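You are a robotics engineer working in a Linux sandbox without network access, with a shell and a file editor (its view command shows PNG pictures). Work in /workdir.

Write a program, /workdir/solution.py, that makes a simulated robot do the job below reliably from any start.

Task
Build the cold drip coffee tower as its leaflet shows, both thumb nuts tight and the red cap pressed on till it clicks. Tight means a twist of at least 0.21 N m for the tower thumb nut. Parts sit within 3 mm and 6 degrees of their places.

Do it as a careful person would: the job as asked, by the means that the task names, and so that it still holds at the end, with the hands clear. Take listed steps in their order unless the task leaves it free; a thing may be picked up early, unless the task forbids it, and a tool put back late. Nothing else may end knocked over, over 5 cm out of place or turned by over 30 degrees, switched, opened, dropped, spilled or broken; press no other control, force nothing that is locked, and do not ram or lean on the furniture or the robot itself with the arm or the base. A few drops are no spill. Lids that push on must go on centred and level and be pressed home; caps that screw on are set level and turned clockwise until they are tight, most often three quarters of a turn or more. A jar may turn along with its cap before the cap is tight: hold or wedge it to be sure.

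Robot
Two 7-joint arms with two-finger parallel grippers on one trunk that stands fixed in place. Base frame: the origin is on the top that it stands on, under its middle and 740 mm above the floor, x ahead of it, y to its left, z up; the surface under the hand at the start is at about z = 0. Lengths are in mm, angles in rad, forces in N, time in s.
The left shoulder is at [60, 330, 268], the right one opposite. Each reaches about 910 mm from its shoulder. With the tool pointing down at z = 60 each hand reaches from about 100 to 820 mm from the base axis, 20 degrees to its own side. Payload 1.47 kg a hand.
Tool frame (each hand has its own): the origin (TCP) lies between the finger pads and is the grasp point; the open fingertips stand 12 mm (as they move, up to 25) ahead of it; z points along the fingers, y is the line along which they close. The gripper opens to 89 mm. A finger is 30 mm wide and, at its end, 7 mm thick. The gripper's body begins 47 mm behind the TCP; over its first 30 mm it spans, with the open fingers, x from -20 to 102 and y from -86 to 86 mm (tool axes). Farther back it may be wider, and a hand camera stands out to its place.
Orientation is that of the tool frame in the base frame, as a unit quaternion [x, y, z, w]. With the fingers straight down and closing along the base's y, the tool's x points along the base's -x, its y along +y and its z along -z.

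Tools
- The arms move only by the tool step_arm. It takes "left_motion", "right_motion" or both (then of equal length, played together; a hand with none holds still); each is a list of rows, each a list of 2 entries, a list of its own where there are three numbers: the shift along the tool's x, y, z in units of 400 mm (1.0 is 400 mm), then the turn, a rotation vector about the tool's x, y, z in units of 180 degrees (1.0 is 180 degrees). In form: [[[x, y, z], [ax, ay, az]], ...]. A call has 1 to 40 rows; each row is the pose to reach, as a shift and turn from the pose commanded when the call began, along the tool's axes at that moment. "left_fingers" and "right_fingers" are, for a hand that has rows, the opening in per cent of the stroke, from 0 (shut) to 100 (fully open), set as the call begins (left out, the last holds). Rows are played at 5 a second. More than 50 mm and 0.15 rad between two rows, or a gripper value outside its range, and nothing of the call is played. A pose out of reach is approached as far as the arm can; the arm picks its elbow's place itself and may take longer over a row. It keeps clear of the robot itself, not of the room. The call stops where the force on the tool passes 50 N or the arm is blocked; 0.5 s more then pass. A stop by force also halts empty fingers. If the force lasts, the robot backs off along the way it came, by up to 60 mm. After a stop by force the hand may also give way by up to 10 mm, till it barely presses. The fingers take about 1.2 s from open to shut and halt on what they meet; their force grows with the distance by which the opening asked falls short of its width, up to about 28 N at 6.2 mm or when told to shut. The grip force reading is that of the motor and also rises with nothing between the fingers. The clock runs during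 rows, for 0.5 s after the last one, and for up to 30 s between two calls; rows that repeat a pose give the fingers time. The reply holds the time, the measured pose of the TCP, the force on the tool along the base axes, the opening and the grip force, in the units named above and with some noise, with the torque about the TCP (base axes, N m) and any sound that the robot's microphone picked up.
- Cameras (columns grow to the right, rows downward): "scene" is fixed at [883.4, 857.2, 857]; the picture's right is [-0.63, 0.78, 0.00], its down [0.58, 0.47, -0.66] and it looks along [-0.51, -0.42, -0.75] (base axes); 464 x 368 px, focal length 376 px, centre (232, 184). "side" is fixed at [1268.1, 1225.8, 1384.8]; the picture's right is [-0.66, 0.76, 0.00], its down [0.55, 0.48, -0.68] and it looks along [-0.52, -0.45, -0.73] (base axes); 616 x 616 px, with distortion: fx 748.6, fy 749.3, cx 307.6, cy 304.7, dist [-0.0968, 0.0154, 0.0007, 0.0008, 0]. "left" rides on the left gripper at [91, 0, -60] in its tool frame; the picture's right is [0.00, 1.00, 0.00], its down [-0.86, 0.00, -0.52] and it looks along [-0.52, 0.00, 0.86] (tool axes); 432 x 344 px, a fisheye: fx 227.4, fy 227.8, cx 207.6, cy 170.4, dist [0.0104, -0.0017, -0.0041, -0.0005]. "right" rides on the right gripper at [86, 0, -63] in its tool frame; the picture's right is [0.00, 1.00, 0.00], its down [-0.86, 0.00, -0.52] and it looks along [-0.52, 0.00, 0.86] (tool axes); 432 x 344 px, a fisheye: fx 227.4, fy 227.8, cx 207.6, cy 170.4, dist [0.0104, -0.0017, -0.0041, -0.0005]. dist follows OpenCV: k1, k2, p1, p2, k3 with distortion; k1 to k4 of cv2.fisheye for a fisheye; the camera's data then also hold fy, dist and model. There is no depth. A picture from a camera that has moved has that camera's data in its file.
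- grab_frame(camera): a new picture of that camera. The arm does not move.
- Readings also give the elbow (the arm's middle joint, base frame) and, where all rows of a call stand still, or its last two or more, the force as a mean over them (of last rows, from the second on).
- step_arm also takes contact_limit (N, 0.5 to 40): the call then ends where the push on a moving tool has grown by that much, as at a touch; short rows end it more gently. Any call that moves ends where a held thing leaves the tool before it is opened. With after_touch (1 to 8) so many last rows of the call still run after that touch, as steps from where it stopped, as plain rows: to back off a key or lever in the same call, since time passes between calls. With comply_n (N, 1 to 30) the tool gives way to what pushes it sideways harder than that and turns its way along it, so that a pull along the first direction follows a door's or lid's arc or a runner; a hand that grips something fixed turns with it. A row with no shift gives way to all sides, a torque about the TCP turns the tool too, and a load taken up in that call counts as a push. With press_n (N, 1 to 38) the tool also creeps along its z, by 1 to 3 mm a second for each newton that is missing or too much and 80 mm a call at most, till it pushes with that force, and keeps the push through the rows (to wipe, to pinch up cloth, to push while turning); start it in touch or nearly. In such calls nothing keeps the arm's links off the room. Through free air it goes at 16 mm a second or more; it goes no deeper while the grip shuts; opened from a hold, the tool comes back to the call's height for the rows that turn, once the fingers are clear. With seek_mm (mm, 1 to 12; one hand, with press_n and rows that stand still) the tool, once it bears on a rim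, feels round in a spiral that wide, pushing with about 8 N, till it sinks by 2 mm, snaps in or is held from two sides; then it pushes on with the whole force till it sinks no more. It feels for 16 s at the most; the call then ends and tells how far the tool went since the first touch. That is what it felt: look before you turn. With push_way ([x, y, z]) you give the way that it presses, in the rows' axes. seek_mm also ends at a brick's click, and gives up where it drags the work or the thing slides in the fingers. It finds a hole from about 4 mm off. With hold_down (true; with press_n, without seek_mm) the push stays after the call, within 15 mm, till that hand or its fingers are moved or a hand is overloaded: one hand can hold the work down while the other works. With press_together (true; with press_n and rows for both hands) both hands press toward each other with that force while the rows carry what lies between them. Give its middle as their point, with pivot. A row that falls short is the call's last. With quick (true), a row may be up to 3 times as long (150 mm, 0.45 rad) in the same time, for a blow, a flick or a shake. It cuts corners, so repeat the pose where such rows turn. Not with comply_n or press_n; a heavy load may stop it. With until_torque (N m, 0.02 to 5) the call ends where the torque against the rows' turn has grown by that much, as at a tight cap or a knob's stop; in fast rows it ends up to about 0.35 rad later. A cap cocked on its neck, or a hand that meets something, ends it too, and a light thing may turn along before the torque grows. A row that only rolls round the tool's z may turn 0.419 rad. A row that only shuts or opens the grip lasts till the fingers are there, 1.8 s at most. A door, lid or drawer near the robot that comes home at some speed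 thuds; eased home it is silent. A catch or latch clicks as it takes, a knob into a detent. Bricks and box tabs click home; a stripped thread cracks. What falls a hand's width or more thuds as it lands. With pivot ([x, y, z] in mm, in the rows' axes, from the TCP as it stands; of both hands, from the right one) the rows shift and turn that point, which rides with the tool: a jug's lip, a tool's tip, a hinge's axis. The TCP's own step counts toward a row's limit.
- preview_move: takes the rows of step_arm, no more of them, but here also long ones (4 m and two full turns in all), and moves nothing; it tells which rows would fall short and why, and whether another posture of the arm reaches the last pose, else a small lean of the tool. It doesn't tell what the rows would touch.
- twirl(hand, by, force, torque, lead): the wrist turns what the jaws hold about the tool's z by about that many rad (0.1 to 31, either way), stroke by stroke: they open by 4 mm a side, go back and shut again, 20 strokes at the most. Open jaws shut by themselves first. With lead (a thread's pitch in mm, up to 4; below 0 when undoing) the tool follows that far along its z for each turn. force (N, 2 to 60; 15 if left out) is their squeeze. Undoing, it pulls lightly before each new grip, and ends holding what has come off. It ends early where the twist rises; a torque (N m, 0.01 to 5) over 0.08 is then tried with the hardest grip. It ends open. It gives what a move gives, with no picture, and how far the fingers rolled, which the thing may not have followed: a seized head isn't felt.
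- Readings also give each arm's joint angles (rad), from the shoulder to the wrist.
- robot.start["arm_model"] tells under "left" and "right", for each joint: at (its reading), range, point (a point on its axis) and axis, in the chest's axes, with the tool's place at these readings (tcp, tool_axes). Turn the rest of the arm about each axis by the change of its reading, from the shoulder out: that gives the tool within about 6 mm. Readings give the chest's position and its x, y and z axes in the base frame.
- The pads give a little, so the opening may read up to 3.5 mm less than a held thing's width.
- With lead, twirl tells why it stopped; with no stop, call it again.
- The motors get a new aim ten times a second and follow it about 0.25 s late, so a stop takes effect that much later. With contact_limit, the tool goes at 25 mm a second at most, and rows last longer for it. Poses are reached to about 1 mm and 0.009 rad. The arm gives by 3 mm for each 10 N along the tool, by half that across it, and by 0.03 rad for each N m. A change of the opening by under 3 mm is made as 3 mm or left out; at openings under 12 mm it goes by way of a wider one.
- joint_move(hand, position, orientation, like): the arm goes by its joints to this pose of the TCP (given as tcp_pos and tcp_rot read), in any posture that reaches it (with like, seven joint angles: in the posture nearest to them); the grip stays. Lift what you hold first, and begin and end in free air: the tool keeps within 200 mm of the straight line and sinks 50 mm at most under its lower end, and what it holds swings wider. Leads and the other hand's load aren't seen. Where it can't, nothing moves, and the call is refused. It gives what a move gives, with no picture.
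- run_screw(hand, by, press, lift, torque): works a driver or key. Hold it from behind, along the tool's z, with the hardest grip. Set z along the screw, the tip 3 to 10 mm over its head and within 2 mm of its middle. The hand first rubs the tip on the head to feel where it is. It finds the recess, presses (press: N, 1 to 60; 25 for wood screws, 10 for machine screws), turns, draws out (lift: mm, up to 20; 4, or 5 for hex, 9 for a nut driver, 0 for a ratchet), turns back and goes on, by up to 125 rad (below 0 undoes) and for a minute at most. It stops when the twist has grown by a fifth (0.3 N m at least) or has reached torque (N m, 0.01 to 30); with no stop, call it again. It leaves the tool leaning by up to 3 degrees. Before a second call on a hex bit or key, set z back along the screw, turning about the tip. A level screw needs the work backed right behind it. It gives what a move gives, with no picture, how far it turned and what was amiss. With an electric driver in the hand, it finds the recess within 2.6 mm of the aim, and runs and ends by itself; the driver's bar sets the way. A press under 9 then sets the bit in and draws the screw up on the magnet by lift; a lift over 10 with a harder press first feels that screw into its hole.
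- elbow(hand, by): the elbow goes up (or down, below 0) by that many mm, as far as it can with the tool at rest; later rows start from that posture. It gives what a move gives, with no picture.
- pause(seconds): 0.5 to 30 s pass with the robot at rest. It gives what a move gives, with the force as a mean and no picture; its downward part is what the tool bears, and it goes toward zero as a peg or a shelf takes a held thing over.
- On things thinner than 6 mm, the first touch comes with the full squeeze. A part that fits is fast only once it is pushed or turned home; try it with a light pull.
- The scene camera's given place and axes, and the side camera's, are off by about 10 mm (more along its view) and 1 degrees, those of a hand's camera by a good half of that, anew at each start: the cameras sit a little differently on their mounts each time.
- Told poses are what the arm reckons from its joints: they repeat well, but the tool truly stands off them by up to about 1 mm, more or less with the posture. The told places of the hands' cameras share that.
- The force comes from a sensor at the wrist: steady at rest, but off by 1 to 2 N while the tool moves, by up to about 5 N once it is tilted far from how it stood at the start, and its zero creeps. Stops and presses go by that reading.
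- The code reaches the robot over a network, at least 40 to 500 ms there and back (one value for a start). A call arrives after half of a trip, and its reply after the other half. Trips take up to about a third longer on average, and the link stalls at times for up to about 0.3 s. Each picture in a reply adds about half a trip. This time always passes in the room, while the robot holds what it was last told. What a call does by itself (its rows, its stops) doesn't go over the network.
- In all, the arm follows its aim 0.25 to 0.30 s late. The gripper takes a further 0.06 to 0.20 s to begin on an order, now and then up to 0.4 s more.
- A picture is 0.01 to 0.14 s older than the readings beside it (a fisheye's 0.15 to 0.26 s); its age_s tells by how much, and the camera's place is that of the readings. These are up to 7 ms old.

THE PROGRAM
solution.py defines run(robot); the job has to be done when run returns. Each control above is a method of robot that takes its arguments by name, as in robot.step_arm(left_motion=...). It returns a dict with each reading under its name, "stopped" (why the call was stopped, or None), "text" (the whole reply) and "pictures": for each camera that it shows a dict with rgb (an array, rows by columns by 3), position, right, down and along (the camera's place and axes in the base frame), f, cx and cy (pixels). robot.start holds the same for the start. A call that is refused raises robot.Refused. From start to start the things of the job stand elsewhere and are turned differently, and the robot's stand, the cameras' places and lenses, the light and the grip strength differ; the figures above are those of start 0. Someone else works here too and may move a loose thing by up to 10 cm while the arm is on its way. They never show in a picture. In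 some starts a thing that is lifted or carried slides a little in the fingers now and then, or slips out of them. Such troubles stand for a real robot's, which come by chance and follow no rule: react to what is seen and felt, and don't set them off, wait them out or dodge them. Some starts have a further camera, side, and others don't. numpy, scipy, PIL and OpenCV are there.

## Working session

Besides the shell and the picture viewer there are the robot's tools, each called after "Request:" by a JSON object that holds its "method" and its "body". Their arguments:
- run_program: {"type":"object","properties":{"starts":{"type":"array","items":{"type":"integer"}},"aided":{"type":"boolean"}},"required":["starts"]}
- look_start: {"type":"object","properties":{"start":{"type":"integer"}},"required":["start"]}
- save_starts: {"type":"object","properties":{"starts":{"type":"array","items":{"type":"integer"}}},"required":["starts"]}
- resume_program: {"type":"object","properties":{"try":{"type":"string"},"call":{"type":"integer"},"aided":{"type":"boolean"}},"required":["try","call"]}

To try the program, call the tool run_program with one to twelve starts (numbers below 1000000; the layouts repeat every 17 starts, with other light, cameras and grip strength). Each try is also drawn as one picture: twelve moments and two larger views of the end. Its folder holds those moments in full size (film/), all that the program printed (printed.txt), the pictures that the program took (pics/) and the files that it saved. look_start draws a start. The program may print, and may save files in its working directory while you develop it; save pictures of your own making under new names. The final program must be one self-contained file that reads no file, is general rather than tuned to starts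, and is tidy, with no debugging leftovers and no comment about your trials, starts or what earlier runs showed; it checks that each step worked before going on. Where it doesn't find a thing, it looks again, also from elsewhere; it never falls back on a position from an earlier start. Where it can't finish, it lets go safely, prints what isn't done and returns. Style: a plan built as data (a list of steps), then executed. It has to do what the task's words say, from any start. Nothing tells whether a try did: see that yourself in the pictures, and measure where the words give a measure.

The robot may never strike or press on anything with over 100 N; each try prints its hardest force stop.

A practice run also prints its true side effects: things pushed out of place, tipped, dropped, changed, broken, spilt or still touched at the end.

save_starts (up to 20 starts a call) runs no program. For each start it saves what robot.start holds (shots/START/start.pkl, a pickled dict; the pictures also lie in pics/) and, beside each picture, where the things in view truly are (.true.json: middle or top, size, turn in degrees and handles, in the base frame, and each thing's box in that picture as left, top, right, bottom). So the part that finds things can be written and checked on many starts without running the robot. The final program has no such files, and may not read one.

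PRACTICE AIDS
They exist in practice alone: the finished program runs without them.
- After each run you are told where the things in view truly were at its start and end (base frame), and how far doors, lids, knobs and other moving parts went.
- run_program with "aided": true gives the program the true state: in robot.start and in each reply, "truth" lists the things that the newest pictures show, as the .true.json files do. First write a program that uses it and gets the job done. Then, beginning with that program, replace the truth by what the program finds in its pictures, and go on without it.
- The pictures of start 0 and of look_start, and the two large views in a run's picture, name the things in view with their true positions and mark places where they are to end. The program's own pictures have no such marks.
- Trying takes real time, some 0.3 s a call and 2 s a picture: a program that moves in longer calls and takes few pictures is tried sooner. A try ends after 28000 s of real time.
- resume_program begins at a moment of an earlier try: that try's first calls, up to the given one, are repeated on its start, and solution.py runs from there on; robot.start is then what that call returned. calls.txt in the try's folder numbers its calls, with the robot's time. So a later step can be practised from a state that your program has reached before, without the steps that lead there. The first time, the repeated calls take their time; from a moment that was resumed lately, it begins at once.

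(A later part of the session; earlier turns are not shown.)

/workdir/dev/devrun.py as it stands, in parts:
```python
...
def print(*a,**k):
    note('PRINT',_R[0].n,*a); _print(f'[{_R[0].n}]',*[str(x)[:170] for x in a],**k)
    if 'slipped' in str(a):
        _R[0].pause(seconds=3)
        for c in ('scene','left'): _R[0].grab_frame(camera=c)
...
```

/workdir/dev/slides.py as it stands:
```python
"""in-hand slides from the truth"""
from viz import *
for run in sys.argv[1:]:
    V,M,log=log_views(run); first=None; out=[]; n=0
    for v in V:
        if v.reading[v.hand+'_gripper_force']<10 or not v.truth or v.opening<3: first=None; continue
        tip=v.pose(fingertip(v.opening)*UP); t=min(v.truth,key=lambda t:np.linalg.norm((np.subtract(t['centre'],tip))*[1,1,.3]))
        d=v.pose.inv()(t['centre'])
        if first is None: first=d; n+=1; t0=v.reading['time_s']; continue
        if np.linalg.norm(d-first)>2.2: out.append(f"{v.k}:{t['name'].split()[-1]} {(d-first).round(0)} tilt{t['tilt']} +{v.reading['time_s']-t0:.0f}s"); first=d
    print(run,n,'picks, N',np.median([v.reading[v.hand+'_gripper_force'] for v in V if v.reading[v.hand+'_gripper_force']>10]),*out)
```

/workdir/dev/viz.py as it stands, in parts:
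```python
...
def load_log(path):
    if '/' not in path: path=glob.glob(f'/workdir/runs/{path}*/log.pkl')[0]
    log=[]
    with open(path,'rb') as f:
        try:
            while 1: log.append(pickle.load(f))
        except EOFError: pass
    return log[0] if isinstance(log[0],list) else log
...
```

```bash
cd /workdir/dev; cat viz.py S.py mont.py; python - <<'E'
from viz import *
log=load_log('023_start143')
for k,(n,kw,r) in enumerate(log):
    if n=='twirl' or 'snap' in str(r.get('heard','')):
        print(k,n,{x:v for x,v in kw.items() if 'motion' not in x}); print({x:v for x,v in r.items() if x not in('text','truth','pictures')}); last=r
print(last['text'][:1500])
E
```

```text
from S import *
import glob
from mont import mont
def show(edges,k=4,pad=10,box=None,gamma=0.75,label=''):
    if not isinstance(edges,list): edges=[edges]
    v=edges[0].view; P=np.vstack([e.pixels() for e in edges])
    lo=np.maximum(P.min(0)-pad,0).astype(int); hi=np.minimum(P.max(0)+pad,v.size).astype(int)
    if box: k=min(box/(hi-lo))
    im=(255*(v.rgb[lo[1]:hi[1],lo[0]:hi[0],::-1]/255)**gamma).astype(np.uint8); im=cv2.resize(im,None,fx=k,fy=k,interpolation=cv2.INTER_CUBIC)
    for e in edges:
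        for p,o in zip(e.pixels(),e.sorts): cv2.circle(im,tuple((((p-lo+.5)*k-.5)*16).astype(int)),16,[(255,0,255),(0,255,0),(0,0,255)][o],-1,cv2.LINE_AA,4)
    cv2.putText(im,label,(3,14),0,0.5,(0,255,255))
    return im
def truth_things(T):
    return [Thing(t['name'].split()[-1],upright(*t['centre'][:2],t['foot_top_z'][0],np.radians(t['yaw']))) for t in T if 'leaflet' not in t['name']]
def tool_of(r,h): return Pose(np.array(r[h+'_tcp_pos']),Rotation.from_quat(r[h+'_tcp_rot']).as_matrix())
def load_log(path):
    if '/' not in path: path=glob.glob(f'/workdir/runs/{path}*/log.pkl')[0]
    log=[]
    with open(path,'rb') as f:
        try:
            while 1: log.append(pickle.load(f))
        except EOFError: pass
    return log[0] if isinstance(log[0],list) else log
def log_views(path):
    log=load_log(path); out=[]; last=None; s=log[0][2]; M={h:Mount(*[tool_of(s,h).inv()@told_pose(s['pictures'][h])]*2) for h in HANDS}
    for h in HANDS: M[h].home=M[h].pose
    for k,(n,kw,r) in enumerate(log):
        if 'left_tcp_pos' in r: last=r
        if n=='grab_frame' and kw['camera'] in HANDS:
            h=kw['camera']
            v=View(r['pictures'][h],M[h],tool_of(last,h),last[h+'_opening']); v.tool=v.pose; v.hand=h; v.truth=r.get('truth'); v.k=k; v.reading=last; out.append(v)
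    return out,M,log
def survey(i):
    """views (hand + fixed) and true things of survey run i (0..16)"""
    n=102+i; V,M,log=log_views(glob.glob(f'/workdir/runs/01[78]_start{n}/log.pkl')[0])
    for nme,kw,r in log:
        if nme=='grab_frame' and kw['camera'] not in HANDS:
            p=r['pictures'][kw['camera']]; v=View(p,Mount(*[told_pose(p)]*2)); v.hand=kw['camera']; v.truth=r['truth']; V.append(v)
    T={}
    for nme,kw,r in log:
        for t in r.get('truth',[]): T.setdefault((t['name'],round(t['centre'][0]/25),round(t['centre'][1]/25)) if t['name'] in('tower shelf','brass post sleeve','tower thumb nut') else t['name'],t)
    U=[]
    for t in T.values():
        if not any(u['name']==t['name'] and np.linalg.norm(np.subtract(u['centre'],t['centre']))<10 for u in U): U.append(t)
    leaf=[t for t in U if 'leaflet' in t['name']]
    return V,truth_things(U),(leaf[0] if leaf else None),log
"""loads the source parts as one module"""
import glob,sys,types,os
src=''.join(open(f).read() for f in sorted(glob.glob('/workdir/dev/src/*.py')))
if open('/workdir/dev/sol.py').read()!=src:
    tmp=f'/workdir/dev/sol.{os.getpid()}'; open(tmp,'w').write(src); os.replace(tmp,'/workdir/dev/sol.py')
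sys.path.insert(0,'/workdir/dev')
from sol import *
import sol, pickle
np.set_printoptions(precision=2, suppress=True, linewidth=200)
def start(i): return pickle.load(open(f'/workdir/shots/{i}/start.pkl','rb'))
def chains(s): 
    ch=Pose(np.array(s['chest position']),np.eye(3))
    return {h:Chain(s['arm_model'][h],ch) for h in HANDS}
import cv2, numpy as np, sys
def mont(files, out='/workdir/v/a.png', cols=4, s=1.0, flip=False, crop=None, gamma=1.0):
    ims=[]
    for f in files:
        im=cv2.imread(f) if isinstance(f,str) else f
        if flip: im=im[::-1,::-1]
        if crop: im=im[crop[1]:crop[3],crop[0]:crop[2]]
        if gamma!=1: im=(255*(im/255.)**gamma).astype(np.uint8)
        im=cv2.resize(im,None,fx=s,fy=s,interpolation=cv2.INTER_CUBIC)
        if isinstance(f,str): cv2.putText(im,f.split('/')[-1][:-4],(4,14),0,0.5,(0,255,255),1)
        ims.append(im)
    h=max(i.shape[0] for i in ims); w=max(i.shape[1] for i in ims)
    ims=[np.pad(i,((0,h-i.shape[0]),(0,w-i.shape[1]),(0,0))) for i in ims]
    while len(ims)%cols: ims.append(np.zeros_like(ims[0]))
    cv2.imwrite(out,np.vstack([np.hstack(ims[k:k+cols]) for k in range(0,len(ims),cols)]))
306 twirl {'hand': 'left', 'by': 31, 'force': 20, 'torque': 0.3, 'lead': 1.5}
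{'stopped': None, 'time_s': 628.6, 'left_tcp_pos': [569.1, 168.8, 230.1], 'left_tcp_rot': [-0.021, 1.0, 0.007, -0.004], 'left_contact_force': [0.5, 0.4, -0.2], 'left_mean force': [0.32, 0.42, -0.24], 'left_moment': [-0.08, 0.06, -0.01], 'left_opening': 45.1, 'left_gripper_force': 0.0, 'left_joint angles': [-0.01, 0.236, 0.358, 1.754, -0.099, 1.182, -2.723], 'left_elbow': [177.0, 313.2, 541.0], 'right_tcp_pos': [266.5, -648.8, 467.4], 'right_tcp_rot': [0.878, -0.479, -0.002, 0.0], 'right_contact_force': [0.5, -0.6, 0.4], 'right_mean force': [0.52, -0.6, 0.28], 'right_moment': [0.09, 0.07, 0.0], 'right_opening': 82.9, 'right_gripper_force': 0.1, 'right_joint angles': [-1.019, -0.223, 0.019, 1.578, 0.003, 1.789, 0.0], 'right_elbow': [54.2, -318.1, 565.4], 'chest position': [-0.0, 0.1, 267.9], 'chest axes': [[1.0, 0.0, 0.0], [0.0, 1.0, 0.0], [0.0, 0.0, 1.0]], 'fingers rolled': 17.802, 'strokes': 7}
310 twirl {'hand': 'left', 'by': 31, 'force': 20, 'torque': 0.3, 'lead': 1.5}
{'stopped': None, 'time_s': 695.9, 'left_tcp_pos': [569.6, 169.1, 228.3], 'left_tcp_rot': [-0.017, 1.0, 0.003, -0.004], 'left_contact_force': [0.3, 0.5, -0.4], 'left_mean force': [0.33, 0.53, -0.37], 'left_moment': [-0.09, 0.05, -0.02], 'left_opening': 45.1, 'left_gripper_force': 0.2, 'left_joint angles': [-0.049, 0.241, 0.398, 1.758, -0.103, 1.175, -2.728], 'left_elbow': [178.0, 315.1, 541.0], 'right_tcp_pos': [266.5, -648.8, 467.4], 'right_tcp_rot': [0.878, -0.479, -0.002, 0.0], 'right_contact_force': [0.4, -0.6, 0.2], 'right_mean force': [0.35, -0.59, 0.26], 'right_moment': [0.09, 0.06, 0.0], 'right_opening': 82.9, 'right_gripper_force': 0.1, 'right_joint angles': [-1.019, -0.223, 0.019, 1.578, 0.003, 1.789, 0.0], 'right_elbow': [54.2, -318.1, 565.4], 'chest position': [-0.0, 0.1, 267.9], 'chest axes':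 [[1.0, 0.0, 0.0], [0.0, 1.0, 0.0], [0.0, 0.0, 1.0]], 'fingers rolled': 15.708, 'strokes': 6}
314 twirl {'hand': 'left', 'by': 31, 'force': 20, 'torque': 0.3, 'lead': 1.5}
{'stopped': 'the twist at the wrist rose to the torque asked for', 'time_s': 736.6, 'left_tcp_pos': [569.9, 169.4, 226.7], 'left_tcp_rot': [0.978, -0.21, 0.0, 0.004], 'left_contact_force': [0.5, 0.3, -0.3], 'left_mean force': [0.4, 0.15, -0.27], 'left_moment': [-0.05, 0.08, -0.02], 'left_opening': 45.6, 'left_gripper_force': 0.0, 'left_joint angles': [0.162, 0.218, 0.154, 1.777, -0.026, 1.148, -0.098], 'left_elbow': [171.1, 304.0, 543.0], 'right_tcp_pos': [266.5, -648.8, 467.4], 'right_tcp_rot': [0.878, -0.479, -0.002, 0.0], 'right_contact_force': [0.1, -0.7, 0.2], 'right_mean force': [0.11, -0.72, 0.31], 'right_moment': [0.12, 0.02, 0.01], 'right_opening': 82.9, 'right_gripper_force': 0.0, 'right_joint angles': [-1.018, -0.223, 0.019, 1.578, 0.003, 1.789, 0.0], 'right_elbow': [54.2, -318.1, 565.4], 'chest position': [-0.0, 0.1, 267.9], 'chest axes': [[1.0, 0.0, 0.0], [0.0, 1.0, 0.0], [0.0, 0.0, 1.0]], 'fingers rolled': 4.485, 'strokes': 4}
369 twirl {'hand': 'left', 'by': 31, 'force': 20, 'torque': 0.3, 'lead': 1.5}
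{'stopped': 'the jaws are shut, and hold nothing', 'time_s': 813.9, 'left_tcp_pos': [495.8, 285.2, 237.2], 'left_tcp_rot': [0.878, -0.479, 0.001, -0.002], 'left_contact_force': [0.1, 0.6, -0.4], 'left_mean force': [0.2, 0.49, -0.37], 'left_moment': [-0.1, 0.01, -0.02], 'left_opening': 0.0, 'left_gripper_force': 23.6, 'left_joint angles': [0.117, -0.11, -0.012, 2.136, -0.003, 1.112, -0.894], 'left_elbow': [80.2, 328.0, 565.0], 'right_tcp_pos': [266.5, -648.8, 467.4], 'right_tcp_rot': [0.878, -0.479, -0.002, 0.0], 'right_contact_force': [0.1, -0.9, 0.5], 'right_mean force': [0.14, -0.91, 0.44], 'right_moment': [0.15, 0.02, 0.0], 'right_opening': 82.9, 'right_gripper_force': 0.0, 'right_joint angles': [-1.018, -0.223, 0.017, 1.578, 0.002, 1.789, 0.0], 'right_elbow': [54.2, -318.1, 565.4], 'chest position': [-0.0, 0.1, 267.9], 'chest axes': [[1.0, 0.0, 0.0], [0.0, 1.0, 0.0], [0.0, 0.0, 1.0]], 'fingers rolled': 0.0, 'strokes': 0}
373 twirl {'hand': 'left', 'by': 31, 'force': 20, 'torque': 0.3, 'lead': 1.5}
{'stopped': 'the jaws are shut, and hold nothing', 'time_s': 820.5, 'left_tcp_pos': [494.2, 284.9, 240.6], 'left_tcp_rot': [0.878, -0.479, 0.0, 0.0], 'left_contact_force': [0.1, 0.4, -0.3], 'left_mean force': [0.1, 0.51, -0.24], 'left_moment': [-0.07, 0.01, -0.01], 'left_opening': 0.0, 'left_gripper_force': 22.4, 'left_joint angles': [0.117, -0.115, -0.012, 2.131, -0.002, 1.126, -0.895], 'left_elbow': [77.9, 329.0, 565.1], 'right_tcp_pos': [266.5, -648.8, 467.4], 'right_tcp_rot': [0.878, -0.479, -0.002, 0.0], 'right_contact_force': [0.3, -1.0, 0.6], 'right_mean force': [0.15, -0.93, 0.49], 'right_moment': [0.16, 0.04, 0.0], 'right_opening': 82.9, 'right_gripper_force': 0.1, 'right_joint angles': [-1.018, -0.223, 0.017, 1.578, 0.002, 1.789, 0.0], 'right_elbow': [54.2, -318.1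, 565.4], 'chest position': [-0.0, 0.1, 267.9], 'chest axes': [[1.0, 0.0, 0.0], [0.0, 1.0, 0.0], [0.0, 0.0, 1.0]], 'fingers rolled': 0.0, 'strokes': 0}
377 twirl {'hand': 'left', 'by': 31, 'force': 20, 'torque': 0.3, 'lead': 1.5}
{'stopped': 'the jaws are shut, and hold nothing', 'time_s': 827.3, 'left_tcp_pos': [494.9, 285.3, 240.7], 'left_tcp_rot': [0.878, -0.479, -0.001, 0.001], 'left_contact_force': [0.4, 0.6, -0.2], 'left_mean force': [0.29, 0.57, -0.18], 'left_moment': [-0.09, 0.06, -0.02], 'left_opening': 0.0, 'left_gripper_force': 19.4, 'left_joint angles': [0.115, -0.113, -0.012, 2.129, -0.002, 1.127, -0.895], 'left_elbow': [79.2, 328.0, 565.2], 'right_tcp_pos': [266.5, -648.8, 467.4], 'right_tcp_rot': [0.878, -0.479, -0.002, 0.0], 'right_contact_force': [0.1, -1.0, 0.6], 'right_mean force': [0.17, -0.92, 0.57], 'right_moment': [0.16, 0.02, 0.0], 'right_opening': 82.9, 'right_gripper_force': 0.1, 'right_joint angles': [-1.018, -0.223, 0.017, 1.578, 0.002, 1.789, 0.0], 'right_elbow': [54.2, -318.1, 565.4], 'chest position': [-0.0, 0.1, 267.9], 'chest axes': [[1.0, 0.0, 0.0], [0.0, 1.0, 0.0], [0.0, 0.0, 1.0]], 'fingers rolled': 0.0, 'strokes': 0}
381 twirl {'hand': 'left', 'by': 31, 'force': 20, 'torque': 0.3, 'lead': 1.5}
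{'stopped': 'the jaws are shut, and hold nothing', 'time_s': 834.0, 'left_tcp_pos': [493.4, 284.0, 241.6], 'left_tcp_rot': [0.878, -0.479, -0.001, 0.001], 'left_contact_force': [0.1, 0.5, -0.2], 'left_mean force': [0.19, 0.41, -0.43], 'left_moment': [-0.1, 0.01, -0.02], 'left_opening': 0.0, 'left_gripper_force': 20.5, 'left_joint angles': [0.117, -0.117, -0.01, 2.131, -0.002, 1.131, -0.894], 'left_elbow': [77.9, 327.9, 564.9], 'right_tcp_pos': [266.5, -648.8, 467.4], 'right_tcp_rot': [0.878, -0.479, -0.002, 0.0], 'right_contact_force': [0.1, -0.8, 0.7], 'right_mean force': [0.18, -0.91, 0.6], 'right_moment': [0.14, 0.02, 0.0], 'right_opening': 82.9, 'right_gripper_force': 0.0, 'right_joint angles': [-1.018, -0.223, 0.017, 1.578, 0.002, 1.789, 0.0], 'right_elbow': [54.2, -318.1, 565.4], 'chest position': [-0.0, 0.1, 267.9], 'chest axes': [[1.0, 0.0, 0.0], [0.0, 1.0, 0.0], [0.0, 0.0, 1.0]], 'fingers rolled': 0.0, 'strokes': 0}
385 twirl {'hand': 'left', 'by': 31, 'force': 20, 'torque': 0.3, 'lead': 1.5}
{'stopped': 'the jaws are shut, and hold nothing', 'time_s': 840.8, 'left_tcp_pos': [494.6, 284.4, 240.6], 'left_tcp_rot': [0.878, -0.479, -0.001, 0.001], 'left_contact_force': [0.0, 0.3, -0.3], 'left_mean force': [0.11, 0.25, -0.34], 'left_moment': [-0.06, 0.0, -0.02], 'left_opening': 0.0, 'left_gripper_force': 21.8, 'left_joint angles': [0.117, -0.113, -0.01, 2.129, -0.002, 1.129, -0.894], 'left_elbow': [79.0, 328.0, 564.9], 'right_tcp_pos': [266.5, -648.8, 467.4], 'right_tcp_rot': [0.878, -0.479, -0.002, 0.0], 'right_contact_force': [0.1, -0.8, 0.5], 'right_mean force': [0.19, -0.87, 0.56], 'right_moment': [0.13, 0.01, 0.0], 'right_opening': 82.9, 'right_gripper_force': 0.0, 'right_joint angles': [-1.018, -0.223, 0.017, 1.578, 0.002, 1.789, 0.0], 'right_elbow': [54.2, -318.1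, 565.4], 'chest position': [-0.0, 0.1, 267.9], 'chest axes': [[1.0, 0.0, 0.0], [0.0, 1.0, 0.0], [0.0, 0.0, 1.0]], 'fingers rolled': 0.0, 'strokes': 0}
389 twirl {'hand': 'left', 'by': 31, 'force': 20, 'torque': 0.3, 'lead': 1.5}
{'stopped': 'the jaws are shut, and hold nothing', 'time_s': 847.7, 'left_tcp_pos': [494.8, 285.0, 242.1], 'left_tcp_rot': [0.878, -0.479, 0.001, -0.002], 'left_contact_force': [-0.1, 0.4, -0.4], 'left_mean force': [0.02, 0.31, -0.42], 'left_moment': [-0.08, -0.02, -0.02], 'left_opening': 0.0, 'left_gripper_force': 20.5, 'left_joint angles': [0.115, -0.119, -0.01, 2.131, -0.005, 1.126, -0.892], 'left_elbow': [77.8, 329.0, 565.1], 'right_tcp_pos': [266.5, -648.9, 467.4], 'right_tcp_rot': [0.878, -0.479, -0.002, 0.0], 'right_contact_force': [0.3, -0.8, 0.6], 'right_mean force': [0.19, -0.87, 0.52], 'right_moment': [0.13, 0.04, 0.01], 'right_opening': 82.9, 'right_gripper_force': 0.1, 'right_joint angles': [-1.018, -0.223, 0.017, 1.578, 0.002, 1.789, 0.0], 'right_elbow': [54.2, -318.1, 565.4], 'chest position': [-0.0, 0.1, 267.9], 'chest axes': [[1.0, 0.0, 0.0], [0.0, 1.0, 0.0], [0.0, 0.0, 1.0]], 'fingers rolled': 0.0, 'strokes': 0}
393 twirl {'hand': 'left', 'by': 31, 'force': 20, 'torque': 0.3, 'lead': 1.5}
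{'stopped': 'the jaws are shut, and hold nothing', 'time_s': 854.6, 'left_tcp_pos': [492.9, 284.2, 238.0], 'left_tcp_rot': [0.878, -0.479, 0.0, 0.002], 'left_contact_force': [-0.1, 0.5, -0.4], 'left_mean force': [0.01, 0.41, -0.47], 'left_moment': [-0.09, -0.01, -0.01], 'left_opening': 0.0, 'left_gripper_force': 22.9, 'left_joint angles': [0.115, -0.117, -0.012, 2.14, 0.002, 1.121, -0.895], 'left_elbow': [78.0, 329.0, 565.0], 'right_tcp_pos': [266.5, -648.8, 467.4], 'right_tcp_rot': [0.878, -0.479, -0.002, 0.0], 'right_contact_force': [0.1, -0.8, 0.4], 'right_mean force': [0.17, -0.94, 0.54], 'right_moment': [0.14, 0.03, 0.0], 'right_opening': 82.9, 'right_gripper_force': 0.0, 'right_joint angles': [-1.018, -0.223, 0.017, 1.578, 0.002, 1.789, 0.0], 'right_elbow': [54.2, -318.1, 565.4], 'chest position': [-0.0, 0.1, 267.9], 'chest axes': [[1.0, 0.0, 0.0], [0.0, 1.0, 0.0], [0.0, 0.0, 1.0]], 'fingers rolled': 0.0, 'strokes': 0}
401 twirl {'hand': 'left', 'by': 31, 'force': 20, 'torque': 0.3, 'lead': 1.5}
{'stopped': 'the jaws are shut, and hold nothing', 'time_s': 866.8, 'left_tcp_pos': [492.3, 283.8, 236.5], 'left_tcp_rot': [0.865, -0.501, 0.002, 0.001], 'left_contact_force': [-0.2, 0.5, -0.4], 'left_mean force': [-0.13, 0.46, -0.31], 'left_moment': [-0.09, -0.02, -0.01], 'left_opening': 0.0, 'left_gripper_force': 23.0, 'left_joint angles': [0.119, -0.12, -0.014, 2.15, 0.0, 1.11, -0.944], 'left_elbow': [77.2, 328.9, 564.9], 'right_tcp_pos': [266.5, -648.8, 467.4], 'right_tcp_rot': [0.878, -0.479, -0.002, 0.0], 'right_contact_force': [0.1, -0.7, 0.5], 'right_mean force': [0.23, -0.72, 0.51], 'right_moment': [0.12, 0.03, 0.01], 'right_opening': 82.9, 'right_gripper_force': 0.0, 'right_joint angles': [-1.018, -0.223, 0.017, 1.578, 0.002, 1.789, 0.0], 'right_elbow': [54.2, -318.1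, 565.4], 'chest position': [-0.0, 0.1, 267.9], 'chest axes': [[1.0, 0.0, 0.0], [0.0, 1.0, 0.0], [0.0, 0.0, 1.0]], 'fingers rolled': 0.0, 'strokes': 0}
< truncated lines 98-139 >
...-0.002, 0.0], 'right_contact_force': [-0.6, -0.5, 0.2], 'right_mean force': [-0.5, -0.52, 0.31], 'right_moment': [0.09, -0.09, 0.0], 'right_opening': 82.9, 'right_gripper_force': 0.1, 'right_joint angles': [-1.011, -0.223, 0.012, 1.578, 0.002, 1.789, 0.002], 'right_elbow': [52.9, -318.2, 565.1], 'chest position': [-0.0, 0.1, 267.9], 'chest axes': [[1.0, 0.0, 0.0], [0.0, 1.0, 0.0], [0.0, 0.0, 1.0]], 'fingers rolled': 9.39, 'strokes': 10}
501 twirl {'hand': 'left', 'by': 31, 'force': 20, 'torque': 0.3, 'lead': 1.5}
{'stopped': None, 'time_s': 1951.9, 'left_tcp_pos': [491.0, 289.1, 225.2], 'left_tcp_rot': [-0.145, 0.989, 0.001, 0.002], 'left_contact_force': [-1.1, 0.6, -0.4], 'left_mean force': [-0.91, 0.41, -0.48], 'left_moment': [-0.1, -0.17, -0.02], 'left_opening': 14.0, 'left_gripper_force': 0.1, 'left_joint angles': [0.192, -0.119, -0.093, 2.182, -0.017, 1.075, -2.742], 'left_elbow': [78.1, 331.0, 565.0], 'right_tcp_pos': [266.5, -648.8, 467.4], 'right_tcp_rot': [0.878, -0.479, -0.002, 0.0], 'right_contact_force': [-0.6, -0.5, 0.2], 'right_mean force': [-0.66, -0.39, 0.28], 'right_moment': [0.1, -0.1, 0.01], 'right_opening': 82.9, 'right_gripper_force': 0.1, 'right_joint angles': [-1.011, -0.223, 0.012, 1.578, 0.002, 1.789, 0.002], 'right_elbow': [52.9, -318.2, 565.1], 'chest position': [-0.0, 0.1, 267.9], 'chest axes': [[1.0, 0.0, 0.0], [0.0, 1.0, 0.0], [0.0, 0.0, 1.0]], 'fingers rolled': 11.519, 'strokes': 9}
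505 twirl {'hand': 'left', 'by': 31, 'force': 20, 'torque': 0.3, 'lead': 1.5}
{'stopped': None, 'time_s': 2036.0, 'left_tcp_pos': [490.6, 289.1, 229.9], 'left_tcp_rot': [-0.627, 0.779, -0.005, 0.002], 'left_contact_force': [-1.2, 0.1, -0.3], 'left_mean force': [-1.19, 0.26, -0.51], 'left_moment': [-0.04, -0.19, -0.01], 'left_opening': 33.9, 'left_gripper_force': 0.2, 'left_joint angles': [0.143, -0.129, -0.049, 2.18, -0.002, 1.08, -1.689], 'left_elbow': [75.1, 330.2, 565.0], 'right_tcp_pos': [266.5, -648.8, 467.4], 'right_tcp_rot': [0.878, -0.479, -0.002, 0.0], 'right_contact_force': [-0.9, -0.2, 0.1], 'right_mean force': [-0.78, -0.15, 0.11], 'right_moment': [0.06, -0.14, 0.0], 'right_opening': 82.9, 'right_gripper_force': 0.1, 'right_joint angles': [-1.011, -0.223, 0.012, 1.578, 0.002, 1.789, 0.002], 'right_elbow': [52.9, -318.2, 565.1], 'chest position': [-0.0, 0.1, 267.9], 'chest axes': [[1.0, 0.0, 0.0], [0.0, 1.0, 0.0], [0.0, 0.0, 1.0]], 'fingers rolled': 11.502, 'strokes': 8}
509 twirl {'hand': 'left', 'by': 31, 'force': 20, 'torque': 0.3, 'lead': 1.5}
{'stopped': 'it turns too hard, or the strokes slip, at about 0.14 N m', 'time_s': 2064.6, 'left_tcp_pos': [490.4, 290.6, 226.8], 'left_tcp_rot': [0.907, -0.421, 0.001, -0.004], 'left_contact_force': [-1.4, 0.5, -0.3], 'left_mean force': [-1.15, 0.33, -0.48], 'left_moment': [-0.09, -0.21, -0.01], 'left_opening': 14.3, 'left_gripper_force': 0.0, 'left_joint angles': [0.091, -0.124, 0.005, 2.182, -0.009, 1.079, -0.77], 'left_elbow': [76.1, 328.0, 565.1], 'right_tcp_pos': [266.5, -648.8, 467.4], 'right_tcp_rot': [0.878, -0.479, -0.002, 0.0], 'right_contact_force': [-0.9, -0.4, 0.2], 'right_mean force': [-0.89, -0.33, 0.15], 'right_moment': [0.09, -0.14, 0.01], 'right_opening': 82.9, 'right_gripper_force': 0.0, 'right_joint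 angles': [-1.009, -0.223, 0.012, 1.578, 0.002, 1.789, 0.002], 'right_elbow': [52.9, -318.2, 565.1], 'chest position': [-0.0, 0.1, 267.9], 'chest axes': [[1.0, 0.0, 0.0], [0.0, 1.0, 0.0], [0.0, 0.0, 1.0]], 'fingers rolled': 2.147, 'strokes': 3}
513 twirl {'hand': 'left', 'by': 31, 'force': 20, 'torque': 0.3, 'lead': 1.5}
{'stopped': 'it turns too hard, or the strokes slip, at about 0.11 N m', 'time_s': 2096.4, 'left_tcp_pos': [490.3, 290.4, 226.9], 'left_tcp_rot': [0.802, -0.597, 0.005, 0.001], 'left_contact_force': [-1.2, 0.3, -0.5], 'left_mean force': [-1.16, 0.4, -0.48], 'left_moment': [-0.06, -0.19, -0.01], 'left_opening': 14.0, 'left_gripper_force': 0.0, 'left_joint angles': [0.112, -0.126, -0.021, 2.185, 0.003, 1.075, -1.192], 'left_elbow': [75.0, 329.0, 565.0], 'right_tcp_pos': [266.5, -648.8, 467.4], 'right_tcp_rot': [0.878, -0.479, -0.002, 0.0], 'right_contact_force': [-0.9, -0.2, 0.1], 'right_mean force': [-0.91, -0.41, 0.13], 'right_moment': [0.07, -0.14, 0.0], 'right_opening': 82.9, 'right_gripper_force': 0.1, 'right_joint angles': [-1.009, -0.223, 0.012, 1.578, 0.002, 1.789, 0.002], 'right_elbow': [52.9, -318.2, 565.1], 'chest position': [-0.0, 0.1, 267.9], 'chest axes': [[1.0, 0.0, 0.0], [0.0, 1.0, 0.0], [0.0, 0.0, 1.0]], 'fingers rolled': 2.845, 'strokes': 4}
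517 twirl {'hand': 'left', 'by': 31, 'force': 20, 'torque': 0.3, 'lead': 1.5}
{'stopped': 'it turns too hard, or the strokes slip, at about 0.11 N m', 'time_s': 2148.8, 'left_tcp_pos': [490.0, 291.2, 229.1], 'left_tcp_rot': [-0.625, 0.78, -0.001, 0.004], 'left_contact_force': [-1.2, 0.2, -0.7], 'left_mean force': [-0.92, 0.33, -0.48], 'left_moment': [-0.04, -0.18, -0.02], 'left_opening': 14.3, 'left_gripper_force': 0.1, 'left_joint angles': [0.143, -0.129, -0.049, 2.18, -0.012, 1.082, -1.691], 'left_elbow': [75.0, 329.8, 565.1], 'right_tcp_pos': [266.5, -648.8, 467.4], 'right_tcp_rot': [0.878, -0.479, -0.002, 0.0], 'right_contact_force': [-0.7, -0.5, 0.2], 'right_mean force': [-0.79, -0.36, 0.32], 'right_moment': [0.1, -0.12, 0.0], 'right_opening': 82.9, 'right_gripper_force': 0.0, 'right_joint angles': [-1.009, -0.223, 0.01, 1.578, 0.002, 1.789, 0.002], 'right_elbow': [52.9, -318.2, 565.1], 'chest position': [-0.0, 0.1, 267.9], 'chest axes': [[1.0, 0.0, 0.0], [0.0, 1.0, 0.0], [0.0, 0.0, 1.0]], 'fingers rolled': 6.091, 'strokes': 7}
521 twirl {'hand': 'left', 'by': 31, 'force': 20, 'torque': 0.3, 'lead': 1.5}
{'stopped': 'it turns too hard, or the strokes slip, at about 0.12 N m', 'time_s': 2231.5, 'left_tcp_pos': [488.6, 293.3, 226.2], 'left_tcp_rot': [-0.627, 0.779, -0.003, 0.002], 'left_contact_force': [-1.2, 0.5, -0.6], 'left_mean force': [-1.0, 0.45, -0.54], 'left_moment': [-0.1, -0.17, -0.01], 'left_opening': 14.0, 'left_gripper_force': 0.0, 'left_joint angles': [0.145, -0.131, -0.058, 2.192, -0.007, 1.073, -1.695], 'left_elbow': [73.9, 331.1, 564.8], 'right_tcp_pos': [266.5, -648.9, 467.4], 'right_tcp_rot': [0.878, -0.479, -0.002, 0.0], 'right_contact_force': [-0.9, -0.6, 0.3], 'right_mean force': [-1.0, -0.53, 0.22], 'right_moment': [0.12, -0.15, 0.01], 'right_opening':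 82.9, 'right_gripper_force': 0.1, 'right_joint angles': [-1.009, -0.223, 0.01, 1.578, 0.0, 1.789, 0.002], 'right_elbow': [52.9, -318.2, 565.1], 'chest position': [-0.0, 0.1, 267.9], 'chest axes': [[1.0, 0.0, 0.0], [0.0, 1.0, 0.0], [0.0, 0.0, 1.0]], 'fingers rolled': 12.025, 'strokes': 10}
529 twirl {'hand': 'left', 'by': 31, 'force': 20, 'torque': 0.3, 'lead': 1.5}
{'stopped': None, 'time_s': 2304.2, 'left_tcp_pos': [488.5, 293.6, 225.0], 'left_tcp_rot': [-0.18, 0.984, -0.005, -0.002], 'left_contact_force': [-1.2, 0.4, -0.6], 'left_mean force': [-1.22, 0.21, -0.47], 'left_moment': [-0.09, -0.18, -0.01], 'left_opening': 14.3, 'left_gripper_force': 0.1, 'left_joint angles': [0.195, -0.126, -0.11, 2.187, -0.003, 1.08, -2.693], 'left_elbow': [76.0, 332.7, 564.9], 'right_tcp_pos': [266.5, -648.8, 467.4], 'right_tcp_rot': [0.878, -0.479, -0.002, 0.0], 'right_contact_force': [-1.0, -0.7, 0.3], 'right_mean force': [-1.03, -0.61, 0.21], 'right_moment': [0.14, -0.16, 0.01], 'right_opening': 82.9, 'right_gripper_force': 0.1, 'right_joint angles': [-1.007, -0.223, 0.01, 1.578, 0.0, 1.789, 0.002], 'right_elbow': [52.9, -318.2, 565.1], 'chest position': [-0.0, 0.1, 267.9], 'chest axes': [[1.0, 0.0, 0.0], [0.0, 1.0, 0.0], [0.0, 0.0, 1.0]], 'fingers rolled': 17.977, 'strokes': 7}
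533 twirl {'hand': 'left', 'by': 31, 'force': 20, 'torque': 0.3, 'lead': 1.5}
{'stopped': None, 'time_s': 2378.4, 'left_tcp_pos': [488.0, 294.1, 230.4], 'left_tcp_rot': [-0.181, 0.984, -0.006, -0.002], 'left_contact_force': [-1.0, 0.6, -0.4], 'left_mean force': [-1.14, 0.64, -0.54], 'left_moment': [-0.1, -0.15, -0.01], 'left_opening': 34.4, 'left_gripper_force': 0.1, 'left_joint angles': [0.204, -0.133, -0.122, 2.178, -0.003, 1.094, -2.693], 'left_elbow': [74.0, 334.1, 565.0], 'right_tcp_pos': [266.5, -648.8, 467.4], 'right_tcp_rot': [0.878, -0.479, -0.002, 0.0], 'right_contact_force': [-1.0, -0.6, -0.2], 'right_mean force': [-0.95, -0.6, -0.03], 'right_moment': [0.13, -0.16, 0.01], 'right_opening': 82.9, 'right_gripper_force': 0.0, 'right_joint angles': [-1.007, -0.223, 0.01, 1.578, 0.0, 1.789, 0.002], 'right_elbow': [52.9, -318.2, 565.1], 'chest position': [-0.0, 0.1, 267.9], 'chest axes': [[1.0, 0.0, 0.0], [0.0, 1.0, 0.0], [0.0, 0.0, 1.0]], 'fingers rolled': 12.566, 'strokes': 7}
537 twirl {'hand': 'left', 'by': 31, 'force': 20, 'torque': 0.3, 'lead': 1.5}
{'stopped': None, 'time_s': 2449.8, 'left_tcp_pos': [486.6, 295.3, 228.3], 'left_tcp_rot': [0.807, -0.591, 0.005, 0.004], 'left_contact_force': [-1.2, 0.7, -0.9], 'left_mean force': [-1.01, 0.67, -0.66], 'left_moment': [-0.12, -0.18, -0.01], 'left_opening': 34.4, 'left_gripper_force': 0.1, 'left_joint angles': [0.113, -0.138, -0.035, 2.192, 0.007, 1.082, -1.189], 'left_elbow': [71.9, 331.0, 564.9], 'right_tcp_pos': [266.5, -648.8, 467.4], 'right_tcp_rot': [0.878, -0.479, -0.002, 0.0], 'right_contact_force': [-0.9, -0.8, 0.0], 'right_mean force': [-0.95, -0.74, -0.05], 'right_moment': [0.15, -0.15, 0.0], 'right_opening': 82.9, 'right_gripper_force': 0.1, 'right_joint angles': [-1.007, -0.223, 0.009, 1.578, 0.0, 1.789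, 0.002], 'right_elbow': [52.9, -318.2, 565.1], 'chest position': [-0.0, 0.1, 267.9], 'chest axes': [[1.0, 0.0, 0.0], [0.0, 1.0, 0.0], [0.0, 0.0, 1.0]], 'fingers rolled': 7.906, 'strokes': 7}
541 twirl {'hand': 'left', 'by': 31, 'force': 20, 'torque': 0.3, 'lead': 1.5}
{'stopped': None, 'time_s': 2523.2, 'left_tcp_pos': [486.4, 294.5, 226.1], 'left_tcp_rot': [-0.63, 0.776, -0.002, 0.005], 'left_contact_force': [-1.0, 0.7, -0.4], 'left_mean force': [-0.95, 0.82, -0.54], 'left_moment': [-0.13, -0.16, -0.02], 'left_opening': 14.0, 'left_gripper_force': 0.0, 'left_joint angles': [0.15, -0.141, -0.063, 2.203, -0.016, 1.07, -1.681], 'left_elbow': [70.9, 332.2, 565.1], 'right_tcp_pos': [266.5, -648.8, 467.4], 'right_tcp_rot': [0.878, -0.479, -0.002, 0.0], 'right_contact_force': [-1.1, -0.8, 0.2], 'right_mean force': [-1.23, -0.74, 0.15], 'right_moment': [0.14, -0.19, 0.01], 'right_opening': 82.9, 'right_gripper_force': 0.1, 'right_joint angles': [-1.005, -0.223, 0.009, 1.578, 0.0, 1.789, 0.002], 'right_elbow': [52.9, -318.2, 565.1], 'chest position': [-0.0, 0.1, 267.9], 'chest axes': [[1.0, 0.0, 0.0], [0.0, 1.0, 0.0], [0.0, 0.0, 1.0]], 'fingers rolled': 9.931, 'strokes': 10}
545 twirl {'hand': 'left', 'by': 31, 'force': 20, 'torque': 0.3, 'lead': 1.5}
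{'stopped': 'it turns too hard, or the strokes slip, at about 0.12 N m', 'time_s': 2553.3, 'left_tcp_pos': [485.4, 297.5, 227.5], 'left_tcp_rot': [0.783, -0.623, 0.0, -0.001], 'left_contact_force': [-1.2, 0.8, -0.7], 'left_mean force': [-1.14, 0.89, -0.65], 'left_moment': [-0.14, -0.18, -0.01], 'left_opening': 14.3, 'left_gripper_force': 0.2, 'left_joint angles': [0.12, -0.14, -0.042, 2.196, -0.009, 1.084, -1.262], 'left_elbow': [71.0, 331.0, 564.8], 'right_tcp_pos': [266.5, -648.8, 467.4], 'right_tcp_rot': [0.878, -0.479, -0.002, 0.0], 'right_contact_force': [-1.3, -0.7, 0.4], 'right_mean force': [-1.31, -0.68, 0.31], 'right_moment': [0.13, -0.21, 0.0], 'right_opening': 82.9, 'right_gripper_force': 0.1, 'right_joint angles': [-1.005, -0.223, 0.009, 1.578, 0.0, 1.789, 0.002], 'right_elbow': [52.9, -318.2, 565.1], 'chest position': [-0.0, 0.1, 267.9], 'chest axes': [[1.0, 0.0, 0.0], [0.0, 1.0, 0.0], [0.0, 0.0, 1.0]], 'fingers rolled': 2.182, 'strokes': 3}
549 twirl {'hand': 'left', 'by': 31, 'force': 20, 'torque': 0.3, 'lead': 1.5}
{'stopped': 'it turns too hard, or the strokes slip, at about 0.11 N m', 'time_s': 2635.4, 'left_tcp_pos': [485.2, 297.0, 227.8], 'left_tcp_rot': [0.817, -0.577, 0.007, 0.001], 'left_contact_force': [-0.9, 0.8, -0.7], 'left_mean force': [-0.92, 1.03, -0.59], 'left_moment': [-0.14, -0.14, -0.01], 'left_opening': 14.3, 'left_gripper_force': 0.1, 'left_joint angles': [0.115, -0.147, -0.04, 2.204, 0.002, 1.073, -1.155], 'left_elbow': [69.0, 331.0, 566.1], 'right_tcp_pos': [266.5, -648.8, 467.4], 'right_tcp_rot': [0.878, -0.479, -0.002, 0.0], 'right_contact_force': [-1.2, -0.5, 0.3], 'right_mean force': [-1.08, -0.54, 0.29], 'right_moment': [0.11, -0.2, 0.0], 'right_opening': 82.9, 'right_gripper_force': 0.0, 'right_joint angles': [-1.005, -0.223, 0.009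, 1.578, 0.0, 1.789, 0.002], 'right_elbow': [52.9, -318.2, 565.1], 'chest position': [-0.0, 0.1, 267.9], 'chest axes': [[1.0, 0.0, 0.0], [0.0, 1.0, 0.0], [0.0, 0.0, 1.0]], 'fingers rolled': 8.779, 'strokes': 11}
553 twirl {'hand': 'left', 'by': 31, 'force': 20, 'torque': 0.3, 'lead': 1.5}
{'stopped': 'it turns too hard, or the strokes slip, at about 0.12 N m', 'time_s': 2665.5, 'left_tcp_pos': [485.5, 297.2, 228.5], 'left_tcp_rot': [0.919, -0.393, 0.002, 0.002], 'left_contact_force': [-0.6, 1.0, -0.6], 'left_mean force': [-0.97, 1.01, -0.64], 'left_moment': [-0.17, -0.1, -0.01], 'left_opening': 14.3, 'left_gripper_force': 0.1, 'left_joint angles': [0.087, -0.141, -0.012, 2.196, 0.002, 1.086, -0.733], 'left_elbow': [71.1, 329.9, 565.9], 'right_tcp_pos': [266.5, -648.8, 467.4], 'right_tcp_rot': [0.878, -0.479, -0.002, 0.0], 'right_contact_force': [-1.2, -0.4, 0.4], 'right_mean force': [-1.14, -0.36, 0.4], 'right_moment': [0.08, -0.19, -0.01], 'right_opening': 82.9, 'right_gripper_force': 0.0, 'right_joint angles': [-1.005, -0.223, 0.009, 1.578, 0.0, 1.789, 0.002], 'right_elbow': [52.9, -318.2, 565.1], 'chest position': [-0.0, 0.1, 267.9], 'chest axes': [[1.0, 0.0, 0.0], [0.0, 1.0, 0.0], [0.0, 0.0, 1.0]], 'fingers rolled': 2.217, 'strokes': 4}
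time_s: 2665.5
left_tcp_pos: [485.5, 297.2, 228.5]
left_tcp_rot: [0.919, -0.393, 0.002, 0.002]
left_contact_force: [-0.6, 1.0, -0.6]
left_mean force: [-0.97, 1.01, -0.64]
left_moment: [-0.17, -0.1, -0.01]
left_opening: 14.3
left_gripper_force: 0.1
left_joint angles: [0.087, -0.141, -0.012, 2.196, 0.002, 1.086, -0.733]
left_elbow: [71.1, 329.9, 565.9]
right_tcp_pos: [266.5, -648.8, 467.4]
right_tcp_rot: [0.878, -0.479, -0.002, 0.0]
right_contact_force: [-1.2, -0.4, 0.4]
right_mean force: [-1.14, -0.36, 0.4]
right_moment: [0.08, -0.19, -0.01]
right_opening: 82.9
right_gripper_force: 0.0
right_joint angles: [-1.005, -0.223, 0.009, 1.578, 0.0, 1.789, 0.002]
right_elbow: [52.9, -318.2, 565.1]
chest position: [-0.0, 0.1, 267.9]
chest axes: [[1.0, 0.0, 0.0], [0.0, 1.0, 0.0], [0.0, 0.0, 1.0]]
fingers rolled: 2.217
strokes: 4
stopped: it turns too hard, or the strokes slip, at about 0.12 N m
```

```bash
cd /workdir/dev; python slips.py 0 2>&1 | cut -c1-330 | tail -12; python slides.py $(ls ../runs | grep -E '^02[03]') 2>&1 | cut -c1-260
```

```text
010_start13 58 step_arm tower shelf gripped [221.9, 40.3, 27.4] open 15.6 | call from [222.2, 39.9, 37.6] +1.3s to [222.5, 40.1, 157.1] +2.9s open 0.0 [] -> [([239.0, 85.0, 13.0], 2), ([285.0, 672.0, 6.0], 0)]
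014_start13 107 step_arm drip valve gripped [505.8, 464.7, 91.8] open 8.1 | call from [505.7, 464.6, 101.3] +1.3s to [505.3, 464.2, 219.4] +2.8s open 0.0 [] -> [([612.0, 498.0, -303.0], 18)]
015_start13 105 step_arm drip valve gripped [505.8, 464.7, 91.4] open 8.1 | call from [505.8, 464.7, 91.4] +0.0s to [505.6, 464.6, 146.8] +1.7s open 0.0 [] -> [([439.0, 446.0, 9.0], 98)]
020_start120 271 joint_move white filter cup gripped [463.2, -2.1, 55.7] open 48.1 | call from [463.2, -2.7, 185.8] +4.0s to [465.1, 163.6, 248.1] +6.3s open 15.1 ['heard: thud, thud'] -> [([824.0, 183.0, -696.0], 144), ([1591.0, 505.0, -711.0], 78)]
023_start142 175 step_arm stemmed sieve gripped [417.8, 272.7, 78.7] open 11.9 | call from [418.3, 272.3, 98.6] +2.4s to [491.9, 366.9, 124.7] +5.6s open 0.0 [] -> [([559.0, 293.0, 13.0], 102), ([1247.0, 110.0, -727.0], 103)]
023_start142 467 step_arm tower thumb nut gripped [386.7, 68.8, 28.6] open 29.2 | call from [386.3, 68.7, 48.3] +2.4s to [493.8, 174.6, 150.3] +7.6s open 0.0 ['heard: thud'] -> [([496.0, 66.0, 8.0], 0), ([339.0, 386.0, 203.0], 0)]
023_start146 328 step_arm tower thumb nut gripped [179.9, -101.3, 28.0] open 29.2 | call from [179.8, -101.0, 48.5] +1.3s to [293.9, -111.5, 152.9] +6.4s open 0.0 ['heard: thud'] -> [([295.0, -126.0, 8.0], 0), ([422.0, 210.0, 8.0], 0)]
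023_start150 331 step_arm tower thumb nut gripped [521.4, 519.1, 28.3] open 29.2 | call from [520.7, 518.8, 48.9] +1.6s to [521.2, 519.0, 50.8] +2.3s open 0.0 [] -> [([219.0, 275.0, 203.0], 0), ([520.0, 518.0, 8.0], 0)]
020_start119 9 picks, N 19.8 52:carafe [0. 1. 4.] tilt0 +13s 112:carafe [-3. -1.  3.] tilt2 +91s
020_start120 5 picks, N 23.0 134:carafe [ 2. -0.  6.] tilt1 +14s 195:carafe [-3.  1.  3.] tilt1 +98s 250:shelf [-0.  1.  5.] tilt1 +11s
020_start122 5 picks, N 27.5
023_start136 14 picks, N 21.7
023_start138 15 picks, N 27.7
023_start142 17 picks, N 27.5 129:cup [-0. -0.  5.] tilt0 +30s
023_start143 17 picks, N 27.4 594:jar [-1. -0.  7.] tilt1 +11s 673:jar [ 1. -0.  6.] tilt1 +11s
023_start144 14 picks, N 27.65
023_start146 16 picks, N 27.6 304:shelf [ 0. -0.  3.] tilt3 +9s
023_start149 14 picks, N 27.6
023_start150 15 picks, N 19.8 85:shelf [0. 0. 7.] tilt1 +10s 254:shelf [ 0. -1.  6.] tilt1 +21s 358:nut [-0. -1.  4.] tilt0 +10s
023_start152 15 picks, N 25.6
```

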